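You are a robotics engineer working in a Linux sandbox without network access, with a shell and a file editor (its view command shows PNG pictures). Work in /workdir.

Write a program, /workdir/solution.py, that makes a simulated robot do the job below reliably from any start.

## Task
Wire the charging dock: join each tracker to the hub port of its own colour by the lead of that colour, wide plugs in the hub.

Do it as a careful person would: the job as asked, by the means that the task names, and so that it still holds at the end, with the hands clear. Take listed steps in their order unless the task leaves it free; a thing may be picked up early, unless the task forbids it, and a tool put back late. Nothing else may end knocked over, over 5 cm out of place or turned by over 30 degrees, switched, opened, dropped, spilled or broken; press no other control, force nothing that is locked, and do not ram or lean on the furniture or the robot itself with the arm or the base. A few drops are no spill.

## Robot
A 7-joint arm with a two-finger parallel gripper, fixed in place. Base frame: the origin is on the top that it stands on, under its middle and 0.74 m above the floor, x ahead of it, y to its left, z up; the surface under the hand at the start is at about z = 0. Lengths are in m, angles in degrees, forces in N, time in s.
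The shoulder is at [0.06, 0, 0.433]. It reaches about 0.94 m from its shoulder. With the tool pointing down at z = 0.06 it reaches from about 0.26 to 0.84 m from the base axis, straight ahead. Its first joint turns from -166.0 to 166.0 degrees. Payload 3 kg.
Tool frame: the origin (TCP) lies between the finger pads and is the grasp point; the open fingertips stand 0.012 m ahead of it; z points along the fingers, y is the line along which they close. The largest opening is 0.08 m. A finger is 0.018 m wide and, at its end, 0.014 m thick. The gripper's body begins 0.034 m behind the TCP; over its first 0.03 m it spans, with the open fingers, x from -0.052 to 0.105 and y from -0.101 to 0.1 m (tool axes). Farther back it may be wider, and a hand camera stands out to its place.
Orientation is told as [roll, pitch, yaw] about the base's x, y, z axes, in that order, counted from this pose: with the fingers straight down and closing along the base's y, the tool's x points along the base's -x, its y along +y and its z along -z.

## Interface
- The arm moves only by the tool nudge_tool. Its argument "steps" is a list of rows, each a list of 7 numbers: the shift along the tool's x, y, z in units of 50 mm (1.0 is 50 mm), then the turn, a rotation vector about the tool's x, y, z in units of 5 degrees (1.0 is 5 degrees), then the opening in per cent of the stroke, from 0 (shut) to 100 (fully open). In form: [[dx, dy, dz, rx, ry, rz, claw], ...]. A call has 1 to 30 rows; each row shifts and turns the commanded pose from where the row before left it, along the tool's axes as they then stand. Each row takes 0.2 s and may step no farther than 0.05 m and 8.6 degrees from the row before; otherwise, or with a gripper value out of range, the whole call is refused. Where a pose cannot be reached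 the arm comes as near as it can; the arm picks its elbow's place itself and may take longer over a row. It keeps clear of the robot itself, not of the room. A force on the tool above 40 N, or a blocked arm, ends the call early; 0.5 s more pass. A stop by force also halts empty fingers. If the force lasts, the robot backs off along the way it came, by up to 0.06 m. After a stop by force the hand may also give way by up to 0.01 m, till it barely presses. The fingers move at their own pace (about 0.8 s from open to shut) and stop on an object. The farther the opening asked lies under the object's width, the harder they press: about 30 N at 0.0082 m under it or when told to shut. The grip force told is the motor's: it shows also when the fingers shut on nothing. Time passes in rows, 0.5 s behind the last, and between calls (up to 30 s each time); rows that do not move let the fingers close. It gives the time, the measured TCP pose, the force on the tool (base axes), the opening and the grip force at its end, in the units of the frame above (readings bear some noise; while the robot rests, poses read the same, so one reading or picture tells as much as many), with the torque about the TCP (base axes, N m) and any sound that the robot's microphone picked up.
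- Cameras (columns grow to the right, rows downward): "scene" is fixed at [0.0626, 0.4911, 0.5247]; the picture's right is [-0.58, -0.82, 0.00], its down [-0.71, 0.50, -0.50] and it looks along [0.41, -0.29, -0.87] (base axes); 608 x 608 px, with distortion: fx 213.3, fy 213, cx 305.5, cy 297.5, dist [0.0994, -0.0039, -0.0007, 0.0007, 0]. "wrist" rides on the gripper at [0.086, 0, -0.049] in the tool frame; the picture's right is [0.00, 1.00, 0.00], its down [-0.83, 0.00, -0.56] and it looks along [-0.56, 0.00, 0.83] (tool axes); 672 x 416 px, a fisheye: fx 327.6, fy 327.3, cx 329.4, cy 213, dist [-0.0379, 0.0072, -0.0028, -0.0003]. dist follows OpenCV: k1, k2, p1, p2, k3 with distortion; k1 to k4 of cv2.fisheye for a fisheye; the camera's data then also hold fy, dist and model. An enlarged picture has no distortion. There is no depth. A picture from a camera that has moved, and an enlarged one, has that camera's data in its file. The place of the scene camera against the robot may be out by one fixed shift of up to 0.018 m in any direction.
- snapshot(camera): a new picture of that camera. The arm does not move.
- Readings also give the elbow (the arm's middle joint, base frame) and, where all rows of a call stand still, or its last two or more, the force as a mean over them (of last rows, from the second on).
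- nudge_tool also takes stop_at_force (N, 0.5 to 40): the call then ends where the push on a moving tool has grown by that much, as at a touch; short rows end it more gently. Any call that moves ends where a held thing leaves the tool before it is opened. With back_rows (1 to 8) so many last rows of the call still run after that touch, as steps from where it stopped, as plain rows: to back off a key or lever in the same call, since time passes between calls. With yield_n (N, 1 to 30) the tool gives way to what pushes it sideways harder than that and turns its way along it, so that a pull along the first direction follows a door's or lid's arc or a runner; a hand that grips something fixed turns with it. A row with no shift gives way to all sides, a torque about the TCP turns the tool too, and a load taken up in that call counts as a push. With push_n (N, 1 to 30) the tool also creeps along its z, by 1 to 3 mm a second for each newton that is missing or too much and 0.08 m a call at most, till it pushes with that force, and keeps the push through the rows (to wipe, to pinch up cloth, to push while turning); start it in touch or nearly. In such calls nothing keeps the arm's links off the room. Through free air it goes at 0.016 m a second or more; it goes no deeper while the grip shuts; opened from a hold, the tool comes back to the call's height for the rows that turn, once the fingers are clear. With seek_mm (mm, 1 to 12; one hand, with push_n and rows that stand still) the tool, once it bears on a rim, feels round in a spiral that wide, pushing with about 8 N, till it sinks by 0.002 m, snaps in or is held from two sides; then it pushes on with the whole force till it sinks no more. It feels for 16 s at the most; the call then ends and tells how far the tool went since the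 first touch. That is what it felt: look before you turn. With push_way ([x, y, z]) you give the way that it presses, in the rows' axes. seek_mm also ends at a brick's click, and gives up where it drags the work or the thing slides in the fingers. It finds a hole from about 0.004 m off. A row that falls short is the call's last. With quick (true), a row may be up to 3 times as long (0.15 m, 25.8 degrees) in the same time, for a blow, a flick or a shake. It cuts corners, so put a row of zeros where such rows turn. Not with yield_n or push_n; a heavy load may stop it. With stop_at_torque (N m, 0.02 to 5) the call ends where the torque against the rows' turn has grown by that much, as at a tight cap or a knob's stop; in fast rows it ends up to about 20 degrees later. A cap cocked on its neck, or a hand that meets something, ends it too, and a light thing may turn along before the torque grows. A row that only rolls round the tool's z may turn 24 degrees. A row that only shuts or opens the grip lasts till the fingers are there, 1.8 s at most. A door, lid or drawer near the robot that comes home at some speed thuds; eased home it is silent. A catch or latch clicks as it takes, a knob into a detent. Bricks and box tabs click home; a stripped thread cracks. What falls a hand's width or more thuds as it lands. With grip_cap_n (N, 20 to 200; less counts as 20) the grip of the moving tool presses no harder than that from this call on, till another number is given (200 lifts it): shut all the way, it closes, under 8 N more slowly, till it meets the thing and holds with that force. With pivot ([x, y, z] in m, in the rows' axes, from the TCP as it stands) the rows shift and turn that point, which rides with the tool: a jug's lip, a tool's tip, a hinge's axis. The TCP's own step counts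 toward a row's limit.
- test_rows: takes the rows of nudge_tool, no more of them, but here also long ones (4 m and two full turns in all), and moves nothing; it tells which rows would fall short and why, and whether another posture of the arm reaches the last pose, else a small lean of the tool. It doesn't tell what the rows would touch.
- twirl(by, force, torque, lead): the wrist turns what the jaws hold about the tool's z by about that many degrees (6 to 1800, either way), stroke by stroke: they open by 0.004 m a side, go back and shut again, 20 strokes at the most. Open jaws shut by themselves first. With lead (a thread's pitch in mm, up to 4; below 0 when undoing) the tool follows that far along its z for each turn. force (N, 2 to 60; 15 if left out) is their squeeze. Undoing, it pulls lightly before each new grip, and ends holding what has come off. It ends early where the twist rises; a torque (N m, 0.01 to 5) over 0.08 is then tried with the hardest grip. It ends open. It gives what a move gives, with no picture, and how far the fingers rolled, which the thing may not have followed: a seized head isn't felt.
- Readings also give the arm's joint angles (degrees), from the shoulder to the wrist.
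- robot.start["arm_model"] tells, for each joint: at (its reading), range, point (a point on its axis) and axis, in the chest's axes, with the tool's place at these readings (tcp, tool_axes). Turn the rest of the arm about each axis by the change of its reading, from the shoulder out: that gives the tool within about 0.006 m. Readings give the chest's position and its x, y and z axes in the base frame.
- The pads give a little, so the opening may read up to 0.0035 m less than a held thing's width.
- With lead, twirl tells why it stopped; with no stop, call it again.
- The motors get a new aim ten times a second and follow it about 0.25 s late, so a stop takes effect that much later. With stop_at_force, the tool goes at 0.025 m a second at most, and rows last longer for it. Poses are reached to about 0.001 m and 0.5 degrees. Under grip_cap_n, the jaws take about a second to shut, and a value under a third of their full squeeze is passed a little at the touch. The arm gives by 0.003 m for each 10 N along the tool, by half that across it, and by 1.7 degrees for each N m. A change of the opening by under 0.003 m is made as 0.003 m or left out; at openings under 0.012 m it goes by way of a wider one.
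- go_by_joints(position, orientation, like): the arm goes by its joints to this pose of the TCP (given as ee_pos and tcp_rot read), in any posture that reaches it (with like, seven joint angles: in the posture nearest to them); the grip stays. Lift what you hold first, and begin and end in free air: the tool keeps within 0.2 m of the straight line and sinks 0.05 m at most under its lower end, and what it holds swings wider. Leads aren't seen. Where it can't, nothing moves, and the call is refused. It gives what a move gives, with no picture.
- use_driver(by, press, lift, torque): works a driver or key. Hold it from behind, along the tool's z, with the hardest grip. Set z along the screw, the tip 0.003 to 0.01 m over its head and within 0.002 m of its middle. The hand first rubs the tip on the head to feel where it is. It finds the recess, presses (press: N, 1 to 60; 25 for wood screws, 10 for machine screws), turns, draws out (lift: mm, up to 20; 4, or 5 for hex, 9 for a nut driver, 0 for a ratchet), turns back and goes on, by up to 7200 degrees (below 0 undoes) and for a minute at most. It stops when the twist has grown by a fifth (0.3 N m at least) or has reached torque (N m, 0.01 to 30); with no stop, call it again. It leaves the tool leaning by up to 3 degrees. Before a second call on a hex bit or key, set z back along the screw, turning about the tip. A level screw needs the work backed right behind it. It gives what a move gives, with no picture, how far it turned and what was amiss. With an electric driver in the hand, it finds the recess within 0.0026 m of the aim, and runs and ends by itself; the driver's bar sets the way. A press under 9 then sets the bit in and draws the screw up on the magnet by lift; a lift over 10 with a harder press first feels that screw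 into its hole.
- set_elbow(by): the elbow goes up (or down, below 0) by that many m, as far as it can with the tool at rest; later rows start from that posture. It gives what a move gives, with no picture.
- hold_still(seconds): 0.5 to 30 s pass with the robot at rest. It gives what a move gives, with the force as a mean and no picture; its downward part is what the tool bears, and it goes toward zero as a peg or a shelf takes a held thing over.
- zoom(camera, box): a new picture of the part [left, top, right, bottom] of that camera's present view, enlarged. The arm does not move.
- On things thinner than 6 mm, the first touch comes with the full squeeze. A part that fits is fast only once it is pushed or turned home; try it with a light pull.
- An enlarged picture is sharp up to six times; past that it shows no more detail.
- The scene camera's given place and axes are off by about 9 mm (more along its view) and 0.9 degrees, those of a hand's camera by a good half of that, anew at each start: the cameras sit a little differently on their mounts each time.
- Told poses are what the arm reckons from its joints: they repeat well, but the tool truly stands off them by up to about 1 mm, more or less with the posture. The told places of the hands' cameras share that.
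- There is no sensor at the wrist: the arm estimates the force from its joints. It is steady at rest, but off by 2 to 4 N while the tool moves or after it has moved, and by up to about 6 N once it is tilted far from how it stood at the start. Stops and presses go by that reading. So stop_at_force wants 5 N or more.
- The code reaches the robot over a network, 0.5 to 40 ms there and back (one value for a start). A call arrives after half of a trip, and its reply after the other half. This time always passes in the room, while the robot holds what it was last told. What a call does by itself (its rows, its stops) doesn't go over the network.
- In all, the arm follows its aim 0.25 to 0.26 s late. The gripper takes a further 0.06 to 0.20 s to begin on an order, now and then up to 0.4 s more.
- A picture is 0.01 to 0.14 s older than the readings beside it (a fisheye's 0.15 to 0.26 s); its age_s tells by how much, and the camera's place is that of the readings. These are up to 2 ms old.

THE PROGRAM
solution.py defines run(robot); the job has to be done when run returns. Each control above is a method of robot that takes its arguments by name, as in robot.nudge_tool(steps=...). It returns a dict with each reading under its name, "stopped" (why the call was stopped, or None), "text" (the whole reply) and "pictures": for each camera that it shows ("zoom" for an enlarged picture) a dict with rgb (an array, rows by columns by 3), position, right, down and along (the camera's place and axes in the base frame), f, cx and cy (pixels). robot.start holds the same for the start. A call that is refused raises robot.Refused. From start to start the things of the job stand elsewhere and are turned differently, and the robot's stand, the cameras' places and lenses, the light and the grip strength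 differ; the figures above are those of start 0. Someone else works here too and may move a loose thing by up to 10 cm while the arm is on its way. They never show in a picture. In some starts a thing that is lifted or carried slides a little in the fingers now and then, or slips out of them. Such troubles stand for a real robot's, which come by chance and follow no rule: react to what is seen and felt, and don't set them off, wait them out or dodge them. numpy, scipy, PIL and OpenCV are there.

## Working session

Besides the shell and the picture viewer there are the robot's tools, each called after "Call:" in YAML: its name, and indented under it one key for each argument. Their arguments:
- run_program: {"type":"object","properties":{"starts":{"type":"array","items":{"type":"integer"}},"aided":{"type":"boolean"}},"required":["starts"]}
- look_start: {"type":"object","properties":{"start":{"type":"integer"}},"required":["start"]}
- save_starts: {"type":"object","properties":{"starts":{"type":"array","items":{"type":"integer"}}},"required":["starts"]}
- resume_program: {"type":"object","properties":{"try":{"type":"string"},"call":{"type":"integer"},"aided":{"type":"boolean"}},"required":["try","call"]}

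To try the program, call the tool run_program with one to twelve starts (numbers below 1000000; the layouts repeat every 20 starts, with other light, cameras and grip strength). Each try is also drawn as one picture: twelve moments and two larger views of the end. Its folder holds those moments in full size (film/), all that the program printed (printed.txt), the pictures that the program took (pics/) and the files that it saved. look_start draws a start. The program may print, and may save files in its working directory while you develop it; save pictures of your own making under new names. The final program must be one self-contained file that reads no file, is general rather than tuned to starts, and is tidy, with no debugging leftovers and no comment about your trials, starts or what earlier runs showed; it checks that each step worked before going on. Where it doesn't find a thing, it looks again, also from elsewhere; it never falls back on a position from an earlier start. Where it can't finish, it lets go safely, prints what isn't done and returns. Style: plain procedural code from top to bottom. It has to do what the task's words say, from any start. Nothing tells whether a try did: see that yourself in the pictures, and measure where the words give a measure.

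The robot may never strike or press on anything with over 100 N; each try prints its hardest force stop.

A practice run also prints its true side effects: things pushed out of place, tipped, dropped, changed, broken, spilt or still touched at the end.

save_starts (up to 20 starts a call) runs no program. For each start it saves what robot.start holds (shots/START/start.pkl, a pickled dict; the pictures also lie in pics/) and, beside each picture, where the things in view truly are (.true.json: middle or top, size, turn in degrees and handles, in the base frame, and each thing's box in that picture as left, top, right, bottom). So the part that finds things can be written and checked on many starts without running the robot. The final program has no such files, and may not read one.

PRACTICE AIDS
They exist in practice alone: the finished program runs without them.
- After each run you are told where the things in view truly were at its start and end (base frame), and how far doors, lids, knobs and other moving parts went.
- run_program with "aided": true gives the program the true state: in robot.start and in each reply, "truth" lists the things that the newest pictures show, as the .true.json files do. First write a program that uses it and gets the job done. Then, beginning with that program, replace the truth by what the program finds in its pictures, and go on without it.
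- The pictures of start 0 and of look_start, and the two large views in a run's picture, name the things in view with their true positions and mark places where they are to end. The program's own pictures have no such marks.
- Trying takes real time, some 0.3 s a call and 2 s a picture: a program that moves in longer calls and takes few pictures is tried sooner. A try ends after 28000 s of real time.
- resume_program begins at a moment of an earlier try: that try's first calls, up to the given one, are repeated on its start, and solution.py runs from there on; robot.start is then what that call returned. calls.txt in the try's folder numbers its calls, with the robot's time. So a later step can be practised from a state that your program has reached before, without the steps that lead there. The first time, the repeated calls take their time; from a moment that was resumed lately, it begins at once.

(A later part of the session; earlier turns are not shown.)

```bash
cd /workdir; ls; ls dev; wc -l src/*.py; cat src/a_base.py src/b_arm.py
```

```text
MUJOCO_LOG.TXT
__pycache__
dev
pics
runs
shots
solution.py
src
start0
a.png
b.png
ba0.py
ba1.py
cal.py
cv.py
det.py
e1.py
e10.py
e2.py
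e3.py
e4.py
e5.py
e6.py
e7.py
e8.py
e9.py
ex1.py
fake.py
ff.py
first.py
fit.py
flat.py
fv.sh
harness.py
hub.py
ih2.py
ih3.py
inhand.py
ins.py
ins2.py
ins3.py
lay.py
layouts.pkl
lib0.py
load.py
m_scene0.png
m_scene1.png
m_wrist0.png
m_wrist1.png
mk.sh
mont.py
ops.py
ord.sh
ov.py
phys.py
pl0.py
pl1.py
rp.py
rs.sh
rv.sh
sec.py
show.py
src_013
src_014
src_015
src_017
src_018
src_019
src_022
src_023
stub.py
sv.py
t1.py
t10.py
t2.py
t3.py
t4.py
t5.py
t6.py
t7.py
t8.py
t9.py
top0.py
tr.py
x0.py
x1.py
x2.py
y0.py
y1.py
zm.py
  152 src/a_base.py
  118 src/b_arm.py
  214 src/c_dock.py
  203 src/d_plugs.py
  250 src/e_bench.py
  230 src/f_grip.py
  407 src/g_run.py
 1574 total
"""Wire the charging dock: each lead joins the hub port and the tracker of its colour."""
import functools
import itertools

import cv2
import numpy as np
from scipy import ndimage
from scipy.optimize import least_squares, linear_sum_assignment
from scipy.spatial.transform import Rotation

UP = np.array([0.0, 0.0, 1.0])
COLOURS = ("red", "yellow", "green", "blue", "white")
HUES = {"red": 3.0, "yellow": 52.0, "green": 125.0, "blue": 217.0}

# The dock's build, in its own frame: x along it, y out of the ports' face, z up from the bench.
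HUB_PITCH = 0.029
HUB_TOP = 0.0562
LABEL_WIDTH = 0.0222
TOP_LABEL_Y = (-0.0019, -0.0226)
FRONT_LABEL_Z = (0.0448, 0.0532)
PORT_Z = 0.034
RIMS = {"wide": (0.0139, 0.0063), "narrow": (0.0097, 0.0043)}
FIRST_TRACKER, TRACKER_PITCH = 0.118, 0.072

# The plugs' build: the body's width and thickness, the tip's lead on the body's middle, and where that middle rests.
BODY = {"wide": (0.0158, 0.009), "narrow": (0.0118, 0.009), "on edge": (0.009, 0.013)}
TIP = {"wide": 0.0225, "narrow": 0.020}
SHOULDER = -0.013
COLLAR_HOLD = SHOULDER - 0.0106
COLLAR_END = -0.0225
LYING_Z = 0.0045
SEATED_Y = 0.0147
CORD_LENGTH, CORD_STEP = 0.34, 0.004

# Once the dock is measured, all places are told in its frame. WAY leads into the ports.
WAY = np.array([0.0, -1.0, 0.0])
WAY_YAW = -np.pi / 2
NOSE_UP = np.cross(WAY, UP)
CARRY_Z = 0.09
MAP_CORNER, MAP_CELL, MAP_SHAPE = np.array([-0.42, 0.0]), 0.001, (300, 840)

# How much it matters to catch a bit of a loose cord, of a plug, or of a cord that is plugged in.
LOOSE, THICK, TIED = 0.24, 0.48, 0.6
MOST_TRIES, MOST_RESEATS, MOST_STEPS = 20, 9, 90

# The robot's build: the corner of the plate that it stands on, and its hand in the tool frame.
PLATE_CORNER = np.array([0.156, 0.221, 0.101])
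FINGERTIP = 0.012
CAMERA_AT = np.array([0.0855, 0.0, -0.0495])
FINGER_THICKNESS = 0.014
TOOL_DOWN = np.diag([-1.0, 1.0, -1.0])


def unit(v):
    return v / (np.linalg.norm(v, axis=-1, keepdims=True) + 1e-12)


def spin(rotvec):
    return Rotation.from_rotvec(rotvec).as_matrix()


def heading(angle):
    return np.array([np.cos(angle), np.sin(angle), 0.0])


def angle_between(a, b):
    return np.degrees(np.linalg.norm(Rotation.from_matrix(a.T @ b).as_rotvec()))


# ---------------------------------------------------------------- cameras

def make_view(picture, mount=None):
    """A picture with its camera; mount holds the shift, turn and focal error found by calibration."""
    view = dict(picture)
    view["told_axes"] = Rotation.from_matrix(np.array([picture[k] for k in ("right", "down", "along")]).T).as_matrix()
    return mounted(view, np.zeros(7) if mount is None else mount)


def mounted(view, mount):
    told = view["told_axes"]
    return dict(view, axes=told @ spin(mount[3:6]), centre=view["position"] + told @ mount[:3],
                focal=view["f"] * (1 + mount[6]))


def lens_radius(view, tangent):
    """Distance from the picture's middle, in focal lengths, of a ray that has this tangent."""
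    k = view.get("dist")
    if k is None:
        return tangent
    if view["model"] == "fisheye":
        a = np.arctan(tangent)
        return a * np.polyval([k[3], k[2], k[1], k[0], 1.0], a * a)
    return tangent * np.polyval([k[1], k[0], 1.0], tangent * tangent)


def project(view, points):
    q = (points - view["centre"]) @ view["axes"]
    xy = q[..., :2] / np.maximum(q[..., 2:], 1e-3)
    if view.get("dist") is not None:
        r = np.linalg.norm(xy, axis=-1, keepdims=True) + 1e-9
        xy = xy * lens_radius(view, r) / r
    return xy * view["focal"] + [view["cx"], view["cy"]]


def rays(view, pixels):
    xy = (np.asarray(pixels, float) - [view["cx"], view["cy"]]) / view["focal"]
    if view.get("dist") is not None:
        tangents = np.tan(np.linspace(0, 1.3 if view["model"] == "fisheye" else 1.15, 400))
        r = np.linalg.norm(xy, axis=-1, keepdims=True) + 1e-9
        xy = xy * np.interp(r, lens_radius(view, tangents), tangents) / r
    return np.concatenate([xy, np.ones_like(xy[..., :1])], -1) @ view["axes"].T


def on_level(view, pixels, z):
    d = rays(view, pixels)
    return view["centre"] + d * (z - view["centre"][2]) / np.minimum(d[..., 2:], -1e-3)


def in_picture(view, pixels, margin=4):
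    rows, columns = view["rgb"].shape[:2]
    return (pixels.min(-1) > margin) & (pixels[..., 0] < columns - margin) & (pixels[..., 1] < rows - margin)


def sample(image, pixels):
    """The picture's values at pixels of any shape (..., 2)."""
    flat = pixels.reshape(-1, 2).astype(np.float32)
    padded = np.resize(flat, (len(flat) // 1024 + 1, 1024, 2))
    values = cv2.remap(image, padded[..., 0], padded[..., 1], cv2.INTER_LINEAR, borderMode=cv2.BORDER_REPLICATE)
    return values.reshape(-1, *image.shape[2:])[:len(flat)].reshape(pixels.shape[:-1] + image.shape[2:])


def balanced(rgb):
    """The picture without its colour cast, as floats. What was burnt out stays white."""
    image = rgb.astype(np.float32)
    some = image[::6, ::6].reshape(-1, 3)
    top = some.max(1)
    grey = some[(top > 50) & (top < 250) & (some.min(1) > 0.65 * top)]
    if len(grey) > 50:
        cast = np.median(grey / grey.mean(1, keepdims=True), axis=0)
        image = np.minimum(image * (cast.max() / cast), 255)
    return image


def hue_and_strength(image):
    """The hue and saturation of a balanced picture. Yellow pales where red and green are both burnt out, so there it counts double."""
    hue, strength, value = cv2.split(cv2.cvtColor(image, cv2.COLOR_RGB2HSV))
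    burnt = np.clip((image[..., :2].min(-1) - 240) / 12, 0, 1)
    return hue, np.maximum(strength, np.minimum(strength * (1 + burnt), 0.45)) * np.clip(value / 40, 0, 1)


def near_hue(hue, colour):
    return np.abs((hue - HUES[colour] + 180) % 360 - 180) < 24


# ---------------------------------------------------------------- the arm

def tool_axes(way, tilt, roll=0.0):
    """Fingers leaning by tilt degrees from straight down toward the level direction way, camera ahead, rolled about way."""
    t = np.radians(tilt)
    x, z = way * np.cos(t) + UP * np.sin(t), way * np.sin(t) - UP * np.cos(t)
    return spin(way * np.radians(roll)) @ np.array([x, np.cross(z, x), z]).T


def bearing(axes):
    """How far the hand is turned from facing along WAY. The wrist's end stops lie near half a turn."""
    return np.arctan2(axes[0, 0], -axes[1, 0])


def tcp_of(tip, axes):
    """The TCP's place with the fingertips' middle at tip."""
    return tip - FINGERTIP * axes[:, 2]


def note(arm, reply):
    """Keep the readings of a reply, in the frame that the arm works in."""
    arm["reply"] = reply
    arm["pos"] = (np.array(reply["ee_pos"], float) - arm["origin"]) @ arm["frame"]
    arm["axes"] = arm["frame"].T @ Rotation.from_euler("xyz", reply["tcp_rot"], degrees=True).as_matrix() @ TOOL_DOWN
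    arm["width"] = reply["gripper_width"]
    arm["popped"] |= "pop" in str(reply.get("heard", ""))
    arm["snapped"] |= "snap" in str(reply.get("heard", ""))
    if reply["stopped"] or "aim" not in arm:
        arm["aim"], arm["aim_axes"] = arm["pos"], arm["axes"]
    return reply


def work_from(arm, origin, frame):
    """Leave the base frame for one with this origin and these axes."""
    arm["aim"], arm["aim_axes"] = (arm["aim"] - origin) @ frame, frame.T @ arm["aim_axes"]
    arm["origin"], arm["frame"] = origin, frame
    note(arm, arm["reply"])


def leg(pos=None, axes=None, opening=None, step=0.045, rows=1):
    """One stretch of a move; what is left out stays as it is."""
    return pos, axes, opening, step, rows


def rows_of(arm, legs, most_turn):
    """The rows that run these legs, and the commanded pose and opening after each."""
    rows, aims = [], []
    pos, axes, opening = arm["aim"], arm["aim_axes"], arm["opening"]
    for to, to_axes, to_opening, step, least in legs:
        to, to_axes = pos if to is None else to, axes if to_axes is None else to_axes
        opening = opening if to_opening is None else to_opening
        halfway = [((pos + to) / 2, tool_axes(WAY, 14))] if abs(bearing(to_axes) - bearing(axes)) > 3 else []
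        for end, end_axes in halfway + [(to, to_axes)]:
            turn = Rotation.from_matrix(axes.T @ end_axes).as_rotvec()
            count = int(np.ceil(max(least, np.linalg.norm(end - pos) / step, np.degrees(np.linalg.norm(turn)) / most_turn)))
            shift = (end - pos) / count
            for _ in range(count):
                rows.append(np.r_[axes.T @ shift / 0.05, np.degrees(turn) / count / 5, opening / 0.0008].tolist())
                pos, axes = pos + shift, axes @ spin(turn / count)
                aims.append((pos, axes, opening))
    return rows, aims


def in_reach(arm, *poses):
    """Whether the arm could pass through these poses in turn."""
    if any(abs(bearing(axes)) > 2.8 for _, axes in poses):
        return False
    rows, _ = rows_of(arm, [leg(pos, axes, step=1.0) for pos, axes in poses], 60)
    return "every row is in reach" in arm["robot"].test_rows(steps=rows)["text"]


def move(arm, *legs, **options):
    """Run the legs, in as few calls as may be. False where the arm was stopped."""
    rows, aims = rows_of(arm, legs, 8.3)
    for first in range(0, len(rows), 30):
        arm["aim"], arm["aim_axes"], arm["opening"] = aims[min(first + 30, len(rows)) - 1]
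        if note(arm, arm["robot"].nudge_tool(steps=rows[first:first + 30], **options))["stopped"]:
            return False
    return True


def fly(arm, *legs):
    """A move that ends in free air, where the measured pose has to agree with the commanded one."""
    done = move(arm, *legs)
    arrived = np.linalg.norm(arm["pos"] - arm["aim"]) < 0.004 and angle_between(arm["axes"], arm["aim_axes"]) < 2.5
    share = 0.6 if arrived else 1.0
    arm["aim"] = arm["aim"] + share * (arm["pos"] - arm["aim"])
    arm["aim_axes"] = arm["aim_axes"] @ spin(share * Rotation.from_matrix(arm["aim_axes"].T @ arm["axes"]).as_rotvec())
    return done and arrived


def above(pos, z=CARRY_Z):
    return np.array([pos[0], pos[1], z])


def rise(arm):
    """The legs, if any, that bring the hand straight up to where it may travel."""
    return [leg(above(arm["aim"]), step=0.025)] if arm["aim"][2] < CARRY_Z - 0.01 else []


def look(arm, size=None, middle=(330, 208)):
    """A picture from the hand: the whole of it, or a square of that size enlarged."""
    if size is None:
        picture = arm["robot"].snapshot(camera="wrist")["pictures"]["wrist"]
    else:
        left, top = int(np.clip(middle[0] - size / 2, 0, 672 - size)), int(np.clip(middle[1] - size / 2, 0, 416 - size))
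        picture = arm["robot"].zoom(camera="wrist", box=[left, top, left + size, top + size])["pictures"]["zoom"]
    view = make_view(picture, arm["mount"])
    return dict(view, centre=(view["centre"] - arm["origin"]) @ arm["frame"], axes=arm["frame"].T @ view["axes"],
                tool=arm["pos"], tool_axes=arm["axes"])


def camera_to(arm, place, way, tilt):
    """Bring the hand's camera to that place and let the arm come to rest."""
    axes = tool_axes(way, tilt)
    return fly(arm, *rise(arm), leg(place - axes @ CAMERA_AT, axes), leg())
```

```bash
cd /workdir; cat src/d_plugs.py
```

```text
# ---------------------------------------------------------------- seeing plugs

def plug_frames(poses):
    """For poses (x, y, z, yaw, pitch) of a plug's body: its axes toward the tip, to the side and up, as rows."""
    cy, sy, cp, sp = np.cos(poses[..., 3]), np.sin(poses[..., 3]), np.cos(poses[..., 4]), np.sin(poses[..., 4])
    return np.stack([np.stack(row, -1) for row in ((cp * cy, cp * sy, sp), (-sy, cy, 0 * cy), (-sp * cy, -sp * sy, cp))], -2)


@functools.lru_cache(maxsize=None)
def plug_outline(width, thickness, pinch=0.0):
    """Points on the outline of a plug's body and collar, for each side that it is seen from, and their normals.

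    Pinch is how much of the body's rear half the pads hide on either side."""
    half, top = width / 2, thickness / 2 - 0.0008
    points = np.zeros((3, 3, 32, 3))
    for ahead, aside in itertools.product((-1, 0, 1), repeat=2):
        marks = []
        for side in (-1, 1):
            level = -top if side == aside else top
            marks += [(a, side * (half - pinch * (a < 0.002)), level) for a in np.linspace(-0.011, 0.011, 7)]
            marks += [(a, side * (0.0034 + (a - SHOULDER) / 9), 0) for a in (-0.016, -0.018, -0.020)]
            marks += [(SHOULDER, side * (half - b), -top if ahead < 0 else top) for b in (0.0014, 0.0018, 0.0022)]
            marks += [(-SHOULDER, side * b * half, 0.0005 if ahead > 0 else top) for b in (0.15, 0.4, 0.6)]
        points[ahead + 1, aside + 1] = marks
    normals = [normal for side in (-1, 1) for normal in [(0, side, 0)] * 10 + [(-1, 0, 0)] * 3 + [(1, 0, 0)] * 3]
    return points, np.array(normals, float)


def plug_scores(view, evidence, outline, poses, gap, either_way=False):
    """How well the picture shows a plug at each pose, up to 1, by probes that gap inside and outside its outline."""
    frames = plug_frames(poses)
    toward = np.einsum("nij,nj->ni", frames, unit(view["centre"] - poses[:, :3]))
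    facing = (toward[:, :2] > 0.1).astype(int) - (toward[:, :2] < -0.1) + 1
    points, normals = outline[0][facing[:, 0], facing[:, 1]], outline[1]
    probes = np.concatenate([points - normals * gap, points + normals * gap], 1)
    inner, outer = np.split(sample(evidence, project(view, probes @ frames + poses[:, None, :3])), 2, 1)
    contrast = np.abs(inner - outer) if either_way else inner - outer
    return np.tanh(1.5 * np.maximum(contrast, -0.2)).mean(1) / np.tanh(1.5)


def softened(view, evidence, point, blur):
    """The part of the evidence round a point, blurred by that length, with the view that belongs to it."""
    scale = view["focal"] / ((point - view["centre"]) @ view["axes"][:, 2])
    shrink = max(1.0, blur * scale / 2)
    half = int(0.04 * scale / shrink)
    corner = project(view, point) - half * shrink
    part = cv2.warpAffine(evidence, np.c_[np.eye(2) * shrink, corner], (2 * half, 2 * half),
                          flags=cv2.INTER_LINEAR | cv2.WARP_INVERSE_MAP, borderMode=cv2.BORDER_REPLICATE)
    part_view = dict(view, focal=view["focal"] / shrink, cx=(view["cx"] - corner[0]) / shrink, cy=(view["cy"] - corner[1]) / shrink)
    return part_view, cv2.GaussianBlur(part, (0, 0), max(0.3, blur * scale / shrink))


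def level_play(x, y, yaw):
    """The likely changes of a plug's pose that keep it level, as rows."""
    return np.array([[x, 0, 0, 0, 0], [0, y, 0, 0, 0], [0, 0, 0, yaw, 0]])


def fit_plug(view, evidence, outline, first, play, gaps, stiffness=0.0, either_way=False):
    """The best pose that the rows of play lead to from the first one, by random search in a shrinking cloud: (score, pose)."""
    random = np.random.default_rng(0)
    middle, spread, pose = np.zeros(len(play)), np.eye(len(play)), first
    for gap in gaps:
        soft = softened(view, evidence, pose[:3], 0.5 * gap)
        for _ in range(2):
            shares = random.multivariate_normal(middle, spread, 50 * len(play), method="eigh")
            scores = plug_scores(*soft, outline, first + shares @ play, gap, either_way)
            best = shares[np.argsort(stiffness * (shares ** 2).sum(1) - scores)[:len(shares) // 10]]
            middle, spread = best.mean(0), 0.3 * spread + np.cov(best.T)
        pose = first + middle @ play
    return float(plug_scores(view, evidence, outline, pose[None], 0.0008, either_way)[0]), pose


def lead_evidence(view, distance):
    """For each colour a picture that is 0 on the bench and about 1 on a lead of that colour at that distance."""
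    scale = view["focal"] / distance
    image = cv2.GaussianBlur(balanced(view["rgb"]), (0, 0), 0.7)
    hue, strength = hue_and_strength(image)
    strength = np.maximum(strength - 0.08, 0)
    near = np.ones((int(0.0015 * scale) | 1,) * 2, np.uint8)
    coloured = strength / np.maximum(cv2.dilate(strength, near), 0.25)
    evidence = {name: coloured * near_hue(hue, name) for name in HUES}
    light = np.log(image.min(2) + 8)
    size = max(8, int(len(light) / scale / 0.002))
    small, taken = (cv2.resize(a, (size, size), interpolation=cv2.INTER_AREA) for a in (light, coloured))
    bench = np.maximum(cv2.morphologyEx(small + 9 * (taken > 0.1).astype(np.float32), cv2.MORPH_OPEN, np.ones((13, 13), np.uint8)),
                       cv2.medianBlur((small * 40).astype(np.uint8), 21) / np.float32(40))
    above = np.maximum(light - cv2.resize(bench, light.shape[::-1]) - 0.03, 0) * (strength < 0.1)
    evidence["white"] = above / np.maximum(cv2.dilate(above, near), 0.13)
    evidence["light"] = light / 0.2
    return evidence


def white_cords(light, coloured, scale):
    """A picture that is about 1 on thin bright lines with darker, colourless bench on both sides."""
    shrink = min(1.0, 1 / (0.0006 * scale))
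    small, taken = (cv2.resize(a, None, fx=shrink, fy=shrink, interpolation=cv2.INTER_AREA) for a in (light, coloured))
    taken = 5 * np.minimum(taken * 4, 1)
    y, x = np.mgrid[-14:15, -14:15] / (scale * shrink)
    ridge = np.zeros_like(small)
    for angle in np.arange(10) * np.pi / 10:
        along, across = x * np.cos(angle) + y * np.sin(angle), y * np.cos(angle) - x * np.sin(angle)
        strips = [np.exp(-(along / 0.003) ** 2 - ((across - offset) / 0.0006) ** 2) for offset in (0, -0.0034, 0.0034)]
        middle, left, right = (cv2.filter2D(small + sign * taken, -1, strip / strip.sum()) for strip, sign in zip(strips, (-1, 1, 1)))
        ridge = np.maximum(ridge, middle - np.maximum(left, right))
    return np.minimum(cv2.resize(ridge, light.shape[::-1]) / 0.675, 1)


def hide(view, image, corners):
    """Blank the part of a picture that a convex body with these corners covers."""
    pixels = np.clip(project(view, np.asarray(corners)), -8000, 8000).astype(np.int32)
    cv2.fillConvexPoly(image, cv2.convexHull(pixels), 0)


def box_corners(xs, ys, zs):
    return np.array(list(itertools.product(xs, ys, zs)), float)


def bench_evidence(view):
    """The evidence of a picture from above. Its layer clear is 0 where the dock or the hand hides the bench.

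    Under cords it has a layer for each colour that leaves out the bench's pale patches, and with them the white plugs."""
    evidence = lead_evidence(view, view["centre"][2])
    clear = np.ones_like(evidence["light"])
    hide(view, clear, box_corners((-0.30, 0.30), (-0.2, 0.0005), (0, HUB_TOP)))
    hide(view, clear, box_corners((-0.05, 0.011), (-0.11, 0.11), (-0.03, 0.013)) @ view["tool_axes"].T + view["tool"])
    cords = {name: evidence[name] * clear for name in HUES}
    cords["white"] = clear * white_cords(evidence["light"], np.max([evidence[name] for name in HUES], 0), view["focal"] / view["centre"][2])
    return dict(evidence, clear=clear, cords=cords)


def find_plugs(view, evidence, colour, seats):
    """The loose plugs that the evidence of one colour shows; seats are the places of this colour's seated plugs."""
    loose = evidence[colour] * evidence["clear"]
    for x in seats:
        hide(view, loose, box_corners((x - 0.009, x + 0.009), (0, 0.032), (0.030, 0.038)))
    scale = view["focal"] / view["centre"][2]
    solid = (cv2.GaussianBlur(loose, (0, 0), 0.0006 * scale) > 0.5).astype(np.uint8)
    depth = cv2.distanceTransform(solid, cv2.DIST_L2, 3) / scale
    turns, shifts = (g.ravel() for g in np.meshgrid(np.radians(np.arange(0, 360, 10)), np.arange(-3, 4) * 0.003))
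    thinner = 0.0004 + 1.2 / scale if colour == "white" else -0.0004
    found = []
    for _ in range(10 if colour == "white" else 4):
        row, column = np.unravel_index(depth.argmax(), depth.shape)
        if depth[row, column] < 0.0034:
            break
        cv2.circle(depth, (int(column), int(row)), int(0.016 * scale), 0, -1)
        point = on_level(view, [column, row], 0.007)
        poses = np.c_[point[:2] + shifts[:, None] * np.c_[np.cos(turns), np.sin(turns)], 0 * turns + LYING_Z, turns, 0 * turns]
        soft = softened(view, loose, point, 0.001)
        fits = {}
        for shape, (width, thickness) in BODY.items():
            outline = plug_outline(round(width - thinner, 4), thickness)
            scores = plug_scores(*soft, outline, poses, 0.002)
            fits[shape] = (0.0, None)
            if scores.max() > 0.4:
                fits[shape] = fit_plug(view, loose, outline, poses[scores.argmax()], level_play(0.0015, 0.0015, 0.08), (0.0012, 0.0006))
        shape = max(fits, key=lambda name: fits[name][0])
        if fits[shape][0] > 0.4:
            found.append({"colour": colour, "score": fits[shape][0], "pose": fits[shape][1], "on edge": shape == "on edge",
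                          "wideness": fits["wide"][0] - fits["narrow"][0]})
    return found


def hanging(places):
    """The places, each at the height at which a cord from a seated plug would pass it."""
    return np.concatenate([places[..., :2], np.interp(places[..., 1:2], (0.045, 0.09, 0.16), (PORT_Z, 0.025, 0.005))], -1)


def lying(places):
    return np.concatenate([places[..., :2], np.full_like(places[..., :1], 0.004)], -1)


def cord_layer(view, evidence, colour, without):
    """The evidence of one colour's cord, blanked along these places."""
    layer = evidence["cords"][colour].copy()
    for place in without:
        hide(view, layer, place + box_corners((-0.0035, 0.0035), (-0.0035, 0.0035), (0,)))
    return layer


def follow_cord(view, evidence, colour, pose, level, length, without=()):
    """Trace the cord of a plug at this pose, up to a long gap: its places, its directions, and where it is seen."""
    soft = cv2.GaussianBlur(cord_layer(view, evidence, colour, without), (0, 0), 0.001 * view["focal"] / view["centre"][2])
    rear = pose[:3] + COLLAR_END * heading(pose[3])
    start = on_level(view, project(view, rear), level(rear)[2])
    bends = np.linspace(-0.24, 0.24, 7)
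    paths, scores = np.array([[[start[0], start[1], pose[3] + np.pi, 1.0]]]), np.zeros(1)
    for _ in range(int(length / CORD_STEP)):
        angles = (paths[:, -1, 2:3] + bends).ravel()
        places = np.repeat(paths[:, -1, :2], len(bends), 0) + CORD_STEP * np.c_[np.cos(angles), np.sin(angles)]
        pixels = project(view, level(places))
        in_view = in_picture(view, pixels) & (sample(evidence["clear"], pixels) > 0.5)
        seen = sample(soft, pixels) * in_view
        totals = (scores[:, None] - 3 * bends ** 2).ravel() + np.where(in_view, np.minimum(seen, 0.8), 0.4 * (places[:, 1] > 0.01))
        order = np.argsort(-totals)
        unlike = np.unique(np.round(np.c_[places / 0.0015, angles / 0.08])[order], axis=0, return_index=True)[1]
        kept = order[np.sort(unlike)[:400]]
        paths, scores = np.concatenate([paths[kept // len(bends)], np.c_[places, angles, seen][kept, None]], 1), totals[kept]
    shown = np.flatnonzero(paths[0, :, 3] > 0.45)
    path = paths[0, :shown[np.argmax(np.diff(shown, append=np.inf) > 10)] + 1]
    return level(path[:, :2]), path[:, 2], path[:, 3] > 0.45
```

```bash
cd /workdir; cat src/e_bench.py
```

```text
# ---------------------------------------------------------------- keeping track of the bench

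def missing(bench, colour):
    return [kind for kind in TIP if (colour, kind) not in bench["seated"]]


def seats(bench, colour):
    return [bench["ports"][colour, kind] for kind in TIP if (colour, kind) in bench["seated"]]


def port_of(plug):
    return plug["colour"], plug["kind"]


def mate_of(port):
    return port[0], "wide" if port[1] == "narrow" else "narrow"


def lost_ports(bench):
    return [port for port in bench["ports"] if port not in bench["seated"] and port not in map(port_of, bench["plugs"])]


@functools.lru_cache(maxsize=None)
def map_points():
    columns, rows = np.meshgrid(np.arange(MAP_SHAPE[1]), np.arange(MAP_SHAPE[0]))
    return np.stack([MAP_CORNER[0] + columns * MAP_CELL, MAP_CORNER[1] + rows * MAP_CELL, 0 * rows + 0.003], -1)


def plainly_seen(view, evidence, point, margin):
    """Whether a place on the bench lies in the picture with that much room round it, and not behind the hand."""
    pixels = project(view, point + margin * box_corners((-1, 1), (0, 1), (0,)))
    ahead = project(view, point + margin * WAY)
    return in_picture(view, np.vstack([pixels, ahead])).all() and sample(evidence["clear"], pixels).min() > 0.5


def update_plugs(bench, view, evidence, colour):
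    """Merge what a picture shows of a colour's loose plugs with what was known of them."""
    kinds = missing(bench, colour)
    fresh = [plug for plug in find_plugs(view, evidence, colour, seats(bench, colour))
             if plainly_seen(view, evidence, plug["pose"][:3], 0.012) and abs(plug["pose"][0]) < 0.40 and plug["pose"][1] < 0.29]
    older = [plug for plug in bench["plugs"] if plug["colour"] == colour and not plainly_seen(view, evidence, plug["pose"][:3], 0.02)]
    for plug in older:
        plug["score"] = min(plug["score"], 0.7)
    kept = []
    for plug in sorted(fresh + older, key=lambda p: -p["score"]):
        if len(kept) < len(kinds) and all(np.linalg.norm(plug["pose"][:2] - other["pose"][:2]) > 0.011 for other in kept):
            kept.append(plug)
    kept.sort(key=lambda p: -p["wideness"])
    if len(kept) == 1 and kept[0]["wideness"] < 0:
        kinds = kinds[-1:]
    for plug, kind in zip(kept, kinds):
        plug["kind"] = kind
    bench["plugs"] = [plug for plug in bench["plugs"] if plug["colour"] != colour] + kept


def look_down(arm, bench, x, y, height, size):
    """Take a picture from straight above a place and enter the leads and plugs in it: (view, evidence)."""
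    camera_to(arm, np.array([x, y, height]), WAY, np.clip(np.degrees(np.arctan2(y + 0.01, height)), 22, 32))
    view = look(arm, size, (330, 170))
    evidence = bench_evidence(view)
    pixels = project(view, map_points())
    seen = in_picture(view, pixels) & (sample(evidence["clear"], pixels) > 0.9)
    for colour in COLOURS:
        bench["map"][colour][seen] = sample(evidence["cords"][colour], pixels[seen]) > 0.55
        if missing(bench, colour):
            update_plugs(bench, view, evidence, colour)
    return view, evidence


def along_the_dock(arm, bench, count):
    """Places spread along the row of ports, the nearer end first."""
    places = np.linspace(min(bench["ports"].values()) + 0.03, max(bench["ports"].values()), count)
    return places if arm["pos"][0] < places.mean() else places[::-1]


def survey(arm, bench, closely=False):
    """Look over the whole bench in front of the dock."""
    bench["plugs"] = []
    if not closely:
        for x in along_the_dock(arm, bench, 3):
            look_down(arm, bench, x, 0.14, 0.27, 330)
    else:
        for y in (0.06, 0.17):
            for x in along_the_dock(arm, bench, 4):
                look_down(arm, bench, 1.15 * x, y, 0.21, 320)
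    print("survey", [(p["colour"][0] + p["kind"][0], round(p["score"], 2), *(p["pose"][:2] * 1000).round().astype(int).tolist(), round((np.degrees(p["pose"][3]) + 270) % 360 - 180)) for p in bench["plugs"]])  #dbg


def inspect(arm, bench, plug):
    """Look at a plug from right above: (plug, view, evidence), or None where it isn't there any more."""
    for _ in range(3):
        place = plug["pose"][:3]
        x, y, _ = place - 0.025 * heading(plug["pose"][3])
        view, evidence = look_down(arm, bench, x, np.clip(y, 0.075, 0.19), 0.21, 330)
        near = [other for other in bench["plugs"]
                if other["colour"] == plug["colour"] and plainly_seen(view, evidence, other["pose"][:3], 0.012)]
        if not near:
            return None
        plug = min(near, key=lambda other: np.linalg.norm(other["pose"][:3] - place) + 0.03 * (other["kind"] != plug["kind"]))
        if np.linalg.norm(plug["pose"][:3] - place) < 0.025:
            break
    return plug, view, evidence


def guess_plug(arm, bench, port):
    """Follow the cord of a plug that doesn't show from its other end, and take the plug to lie where the cord is lost to view.

    Gives (plug, view, evidence), or None where the other end isn't known either."""
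    ends = [plug["pose"] for plug in bench["plugs"] if port_of(plug) == mate_of(port)]
    if mate_of(port) in bench["seated"]:
        ends = [home_pose(bench, mate_of(port))]
    if not ends:
        return None
    end = ends[0]
    middle = np.mean(np.r_[map_points()[bench["map"][port[0]] > 0, 0], end[0]])
    view, evidence = look_down(arm, bench, np.clip(middle, end[0] - 0.1, end[0] + 0.1), 0.12, 0.27, 400)
    places, directions, _ = follow_cord(view, evidence, port[0], end, lying, CORD_LENGTH)
    pose = np.r_[places[-1, :2] - COLLAR_END * heading(directions[-1])[:2], LYING_Z, directions[-1], 0]
    return {"colour": port[0], "kind": port[1], "pose": pose, "score": 0.0, "on edge": False, "wideness": 0.0,
            "hidden cord": min(CORD_LENGTH - CORD_STEP * len(places), 0.08)}, view, evidence


def home_pose(bench, port):
    return np.array([bench["ports"][port], SEATED_Y, PORT_Z, WAY_YAW, 0])


def judge_seat(view, evidence, bench, port):
    """Enter whether a picture from above shows this plug in its port, and whether it stands proud or askew. Gives its pose."""
    home, fits = home_pose(bench, port), []
    for turn in (0, -0.2, 0.2):
        score, pose = fit_plug(view, evidence[port[0]], plug_outline(*BODY[port[1]]), home + (-SEATED_Y * turn, 0, 0, turn, 0),
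                               level_play(0.0007, 0.003, 0.04), (0.0012, 0.0006))
        fits.append((score - abs(turn) / 2, pose))
    score, pose = max(fits, key=lambda fit: fit[0])
    askew = pose[3] - WAY_YAW
    print("seat", *port, round(score, 2), ((pose - home) * 1000).round(1))  #dbg
    bench["seated"].discard(port)
    bench["proud"].discard(port)
    if score > 0.45 and abs(pose[0] + pose[1] * askew - home[0]) < 0.003 and pose[1] < TIP[port[1]] + 0.001:
        bench["seated"].add(port)
        bench["plugs"] = [plug for plug in bench["plugs"] if port_of(plug) != port]
        if pose[1] > bench["limits"][port] or abs(askew) > 0.12 + 0.06 * bench["reseated"][port]:
            bench["proud"].add(port)
    return pose


def look_at_seat(arm, bench, port):
    return judge_seat(*look_down(arm, bench, bench["ports"][port], 0.06, 0.21, 380), bench, port)


def confirm_seat(arm, bench, port):
    """Look at a plug that was just pushed, and note how far out it may show from now on. It isn't home before it has snapped."""
    bench["seated"].add(port)
    if arm["snapped"]:
        bench["limits"][port] = SEATED_Y + 0.003
    pose = look_at_seat(arm, bench, port)
    if port not in bench["proud"]:
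        bench["limits"][port] = np.clip(pose[1], SEATED_Y - 0.0008, SEATED_Y + 0.0005) + 0.0025


def check_seats(arm, bench):
    """Look at every plug that should be seated, and once more from right above at those that don't seem to be."""
    ports, places = sorted(bench["seated"]), along_the_dock(arm, bench, 3)
    for x in places:
        near = [port for port in ports if places[np.abs(places - bench["ports"][port]).argmin()] == x]
        if near:
            view, evidence = look_down(arm, bench, x, 0.035, 0.22, 380)
            for port in near:
                judge_seat(view, evidence, bench, port)
    for port in ports:
        if port not in bench["seated"] - bench["proud"]:
            look_at_seat(arm, bench, port)
    arm["popped"] = False


# ---------------------------------------------------------------- choosing the next plug

def covering(bench, colour, place):
    """How much the lead of that colour, once plugged in, would be in the way of taking a plug at this place."""
    a, b = bench["ports"][colour, "wide"], bench["ports"][colour, "narrow"]
    share = np.linspace(0, 1, 60)
    bow = np.c_[a + (b - a) * np.interp(share, (0, 0.14, 0.4, 0.6, 0.86, 1), (0, 0.02, 0.35, 0.65, 0.98, 1)),
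                np.interp(share, (0, 0.4, 0.5, 0.6, 1), (0, 0.14, 0.155, 0.14, 0))]
    x, y = place[:2]
    beneath = np.exp(-(min(abs(x - a), abs(x - b)) / 0.035) ** 2) * np.interp(y, (0.05, 0.09), (1.5, 0))
    return np.exp(-(np.linalg.norm(bow - (x, y), axis=1).min() / 0.02) ** 2) + beneath


def in_bight(bench, colour, place):
    """Whether a place lies between the two strands of a lead whose ends are both loose."""
    corners = [(plug["pose"][:3] - back * heading(plug["pose"][3]))[:2]
               for plug in bench["plugs"] if plug["colour"] == colour for back in (0, CORD_LENGTH / 2)]
    return len(corners) == 4 and cv2.pointPolygonTest(cv2.convexHull(np.float32(corners)), tuple(map(float, place[:2])), False) > 0


def overlap(bench, plug, colour):
    """1 where the lead of that colour lies over this plug's cord close behind it, -1 where it passes beneath, else 0.

    The upper cord shows in a gap of the lower one."""
    middle = (plug["pose"][:2] - 0.04 * heading(plug["pose"][3])[:2] - MAP_CORNER) / MAP_CELL
    own, other = (cv2.getRectSubPix(bench["map"][name], (141, 141), middle.round().tolist()) for name in (plug["colour"], colour))
    own_gaps, other_gaps = (cv2.morphologyEx(part, cv2.MORPH_BLACKHAT, cv2.getStructuringElement(cv2.MORPH_ELLIPSE, (25, 25)))
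                            for part in (own, other))
    cells = (other * own_gaps - own * other_gaps)[25:-25, 25:-25].sum()
    return np.sign(cells) * (abs(cells) > 5)


def first_end_price(bench, plug):
    """The trouble of beginning a lead with this plug: its mate should not come to lie under the port, nor far across it.

    A narrow mate near the dock is easily rolled onto its edge by a cord that is led across it."""
    price = 3 * plug["on edge"]
    for mate in bench["plugs"]:
        if port_of(mate) == mate_of(port_of(plug)):
            port, side = bench["ports"][port_of(plug)], np.sign(mate["pose"][0] - plug["pose"][0])
            gap, span = side * (mate["pose"][0] - port), side * (bench["ports"][port_of(mate)] - port)
            price += 2 * np.exp(-(gap / 0.045) ** 2) + (gap < 0) * (1.5 * (span > 0) - 6 * gap) + np.interp(gap, (-0.16, -0.11), (5, 0))
            price += (mate["kind"] == "narrow" and gap < -0.03) * np.interp(mate["pose"][1], (0.08, 0.12), (3, 0))
    near = np.linalg.norm(map_points()[::2, ::2] - plug["pose"][:3], axis=-1) < 0.018
    return price + sum(layer[::2, ::2][near].sum() for name, layer in bench["map"].items() if name != plug["colour"]) / 40


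def next_plug(bench):
    """Lead by lead from the hub outward, since finished leads crowd the bench before the hub.

    A plug that was just moved comes first. One that gives trouble waits, and so does a lead that another one lies on."""
    left = [plug for plug in bench["plugs"] if bench["tries"][port_of(plug)] < MOST_TRIES]
    loose = [colour for colour in COLOURS if not seats(bench, colour)]
    pinned = {plug["colour"] for plug in left for colour in loose if colour != plug["colour"] and overlap(bench, plug, colour) > 0}

    def rank(plug):
        middle = np.mean([other["pose"][0] for other in left if other["colour"] == plug["colour"]])
        tries = bench["tries"][port_of(plug)]
        return (port_of(plug) != bench["moved"], tries // 5 + (tries > 0 and plug["score"] < 0.5),
                -len(seats(bench, plug["colour"])), plug["colour"] in pinned, abs(middle), first_end_price(bench, plug))

    return min(left, key=rank, default=None)


def in_the_way(bench, plug):
    """A plug to lay aside before a lead is begun with this one: one that the lead would snare, or its mate right under the port."""
    colour, port = plug["colour"], bench["ports"][port_of(plug)]
    others = [other for other in bench["plugs"] if bench["tries"][port_of(other)] < 2]
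    snared = [other for other in others
              if other["colour"] != colour and in_bight(bench, colour, other["pose"]) and overlap(bench, other, colour) < 0]
    beneath = [other for other in others
               if port_of(other) == mate_of(port_of(plug)) and abs(other["pose"][0] - port) < 0.042 and other["pose"][1] < 0.085]
    return next(iter(snared + beneath), None)
```

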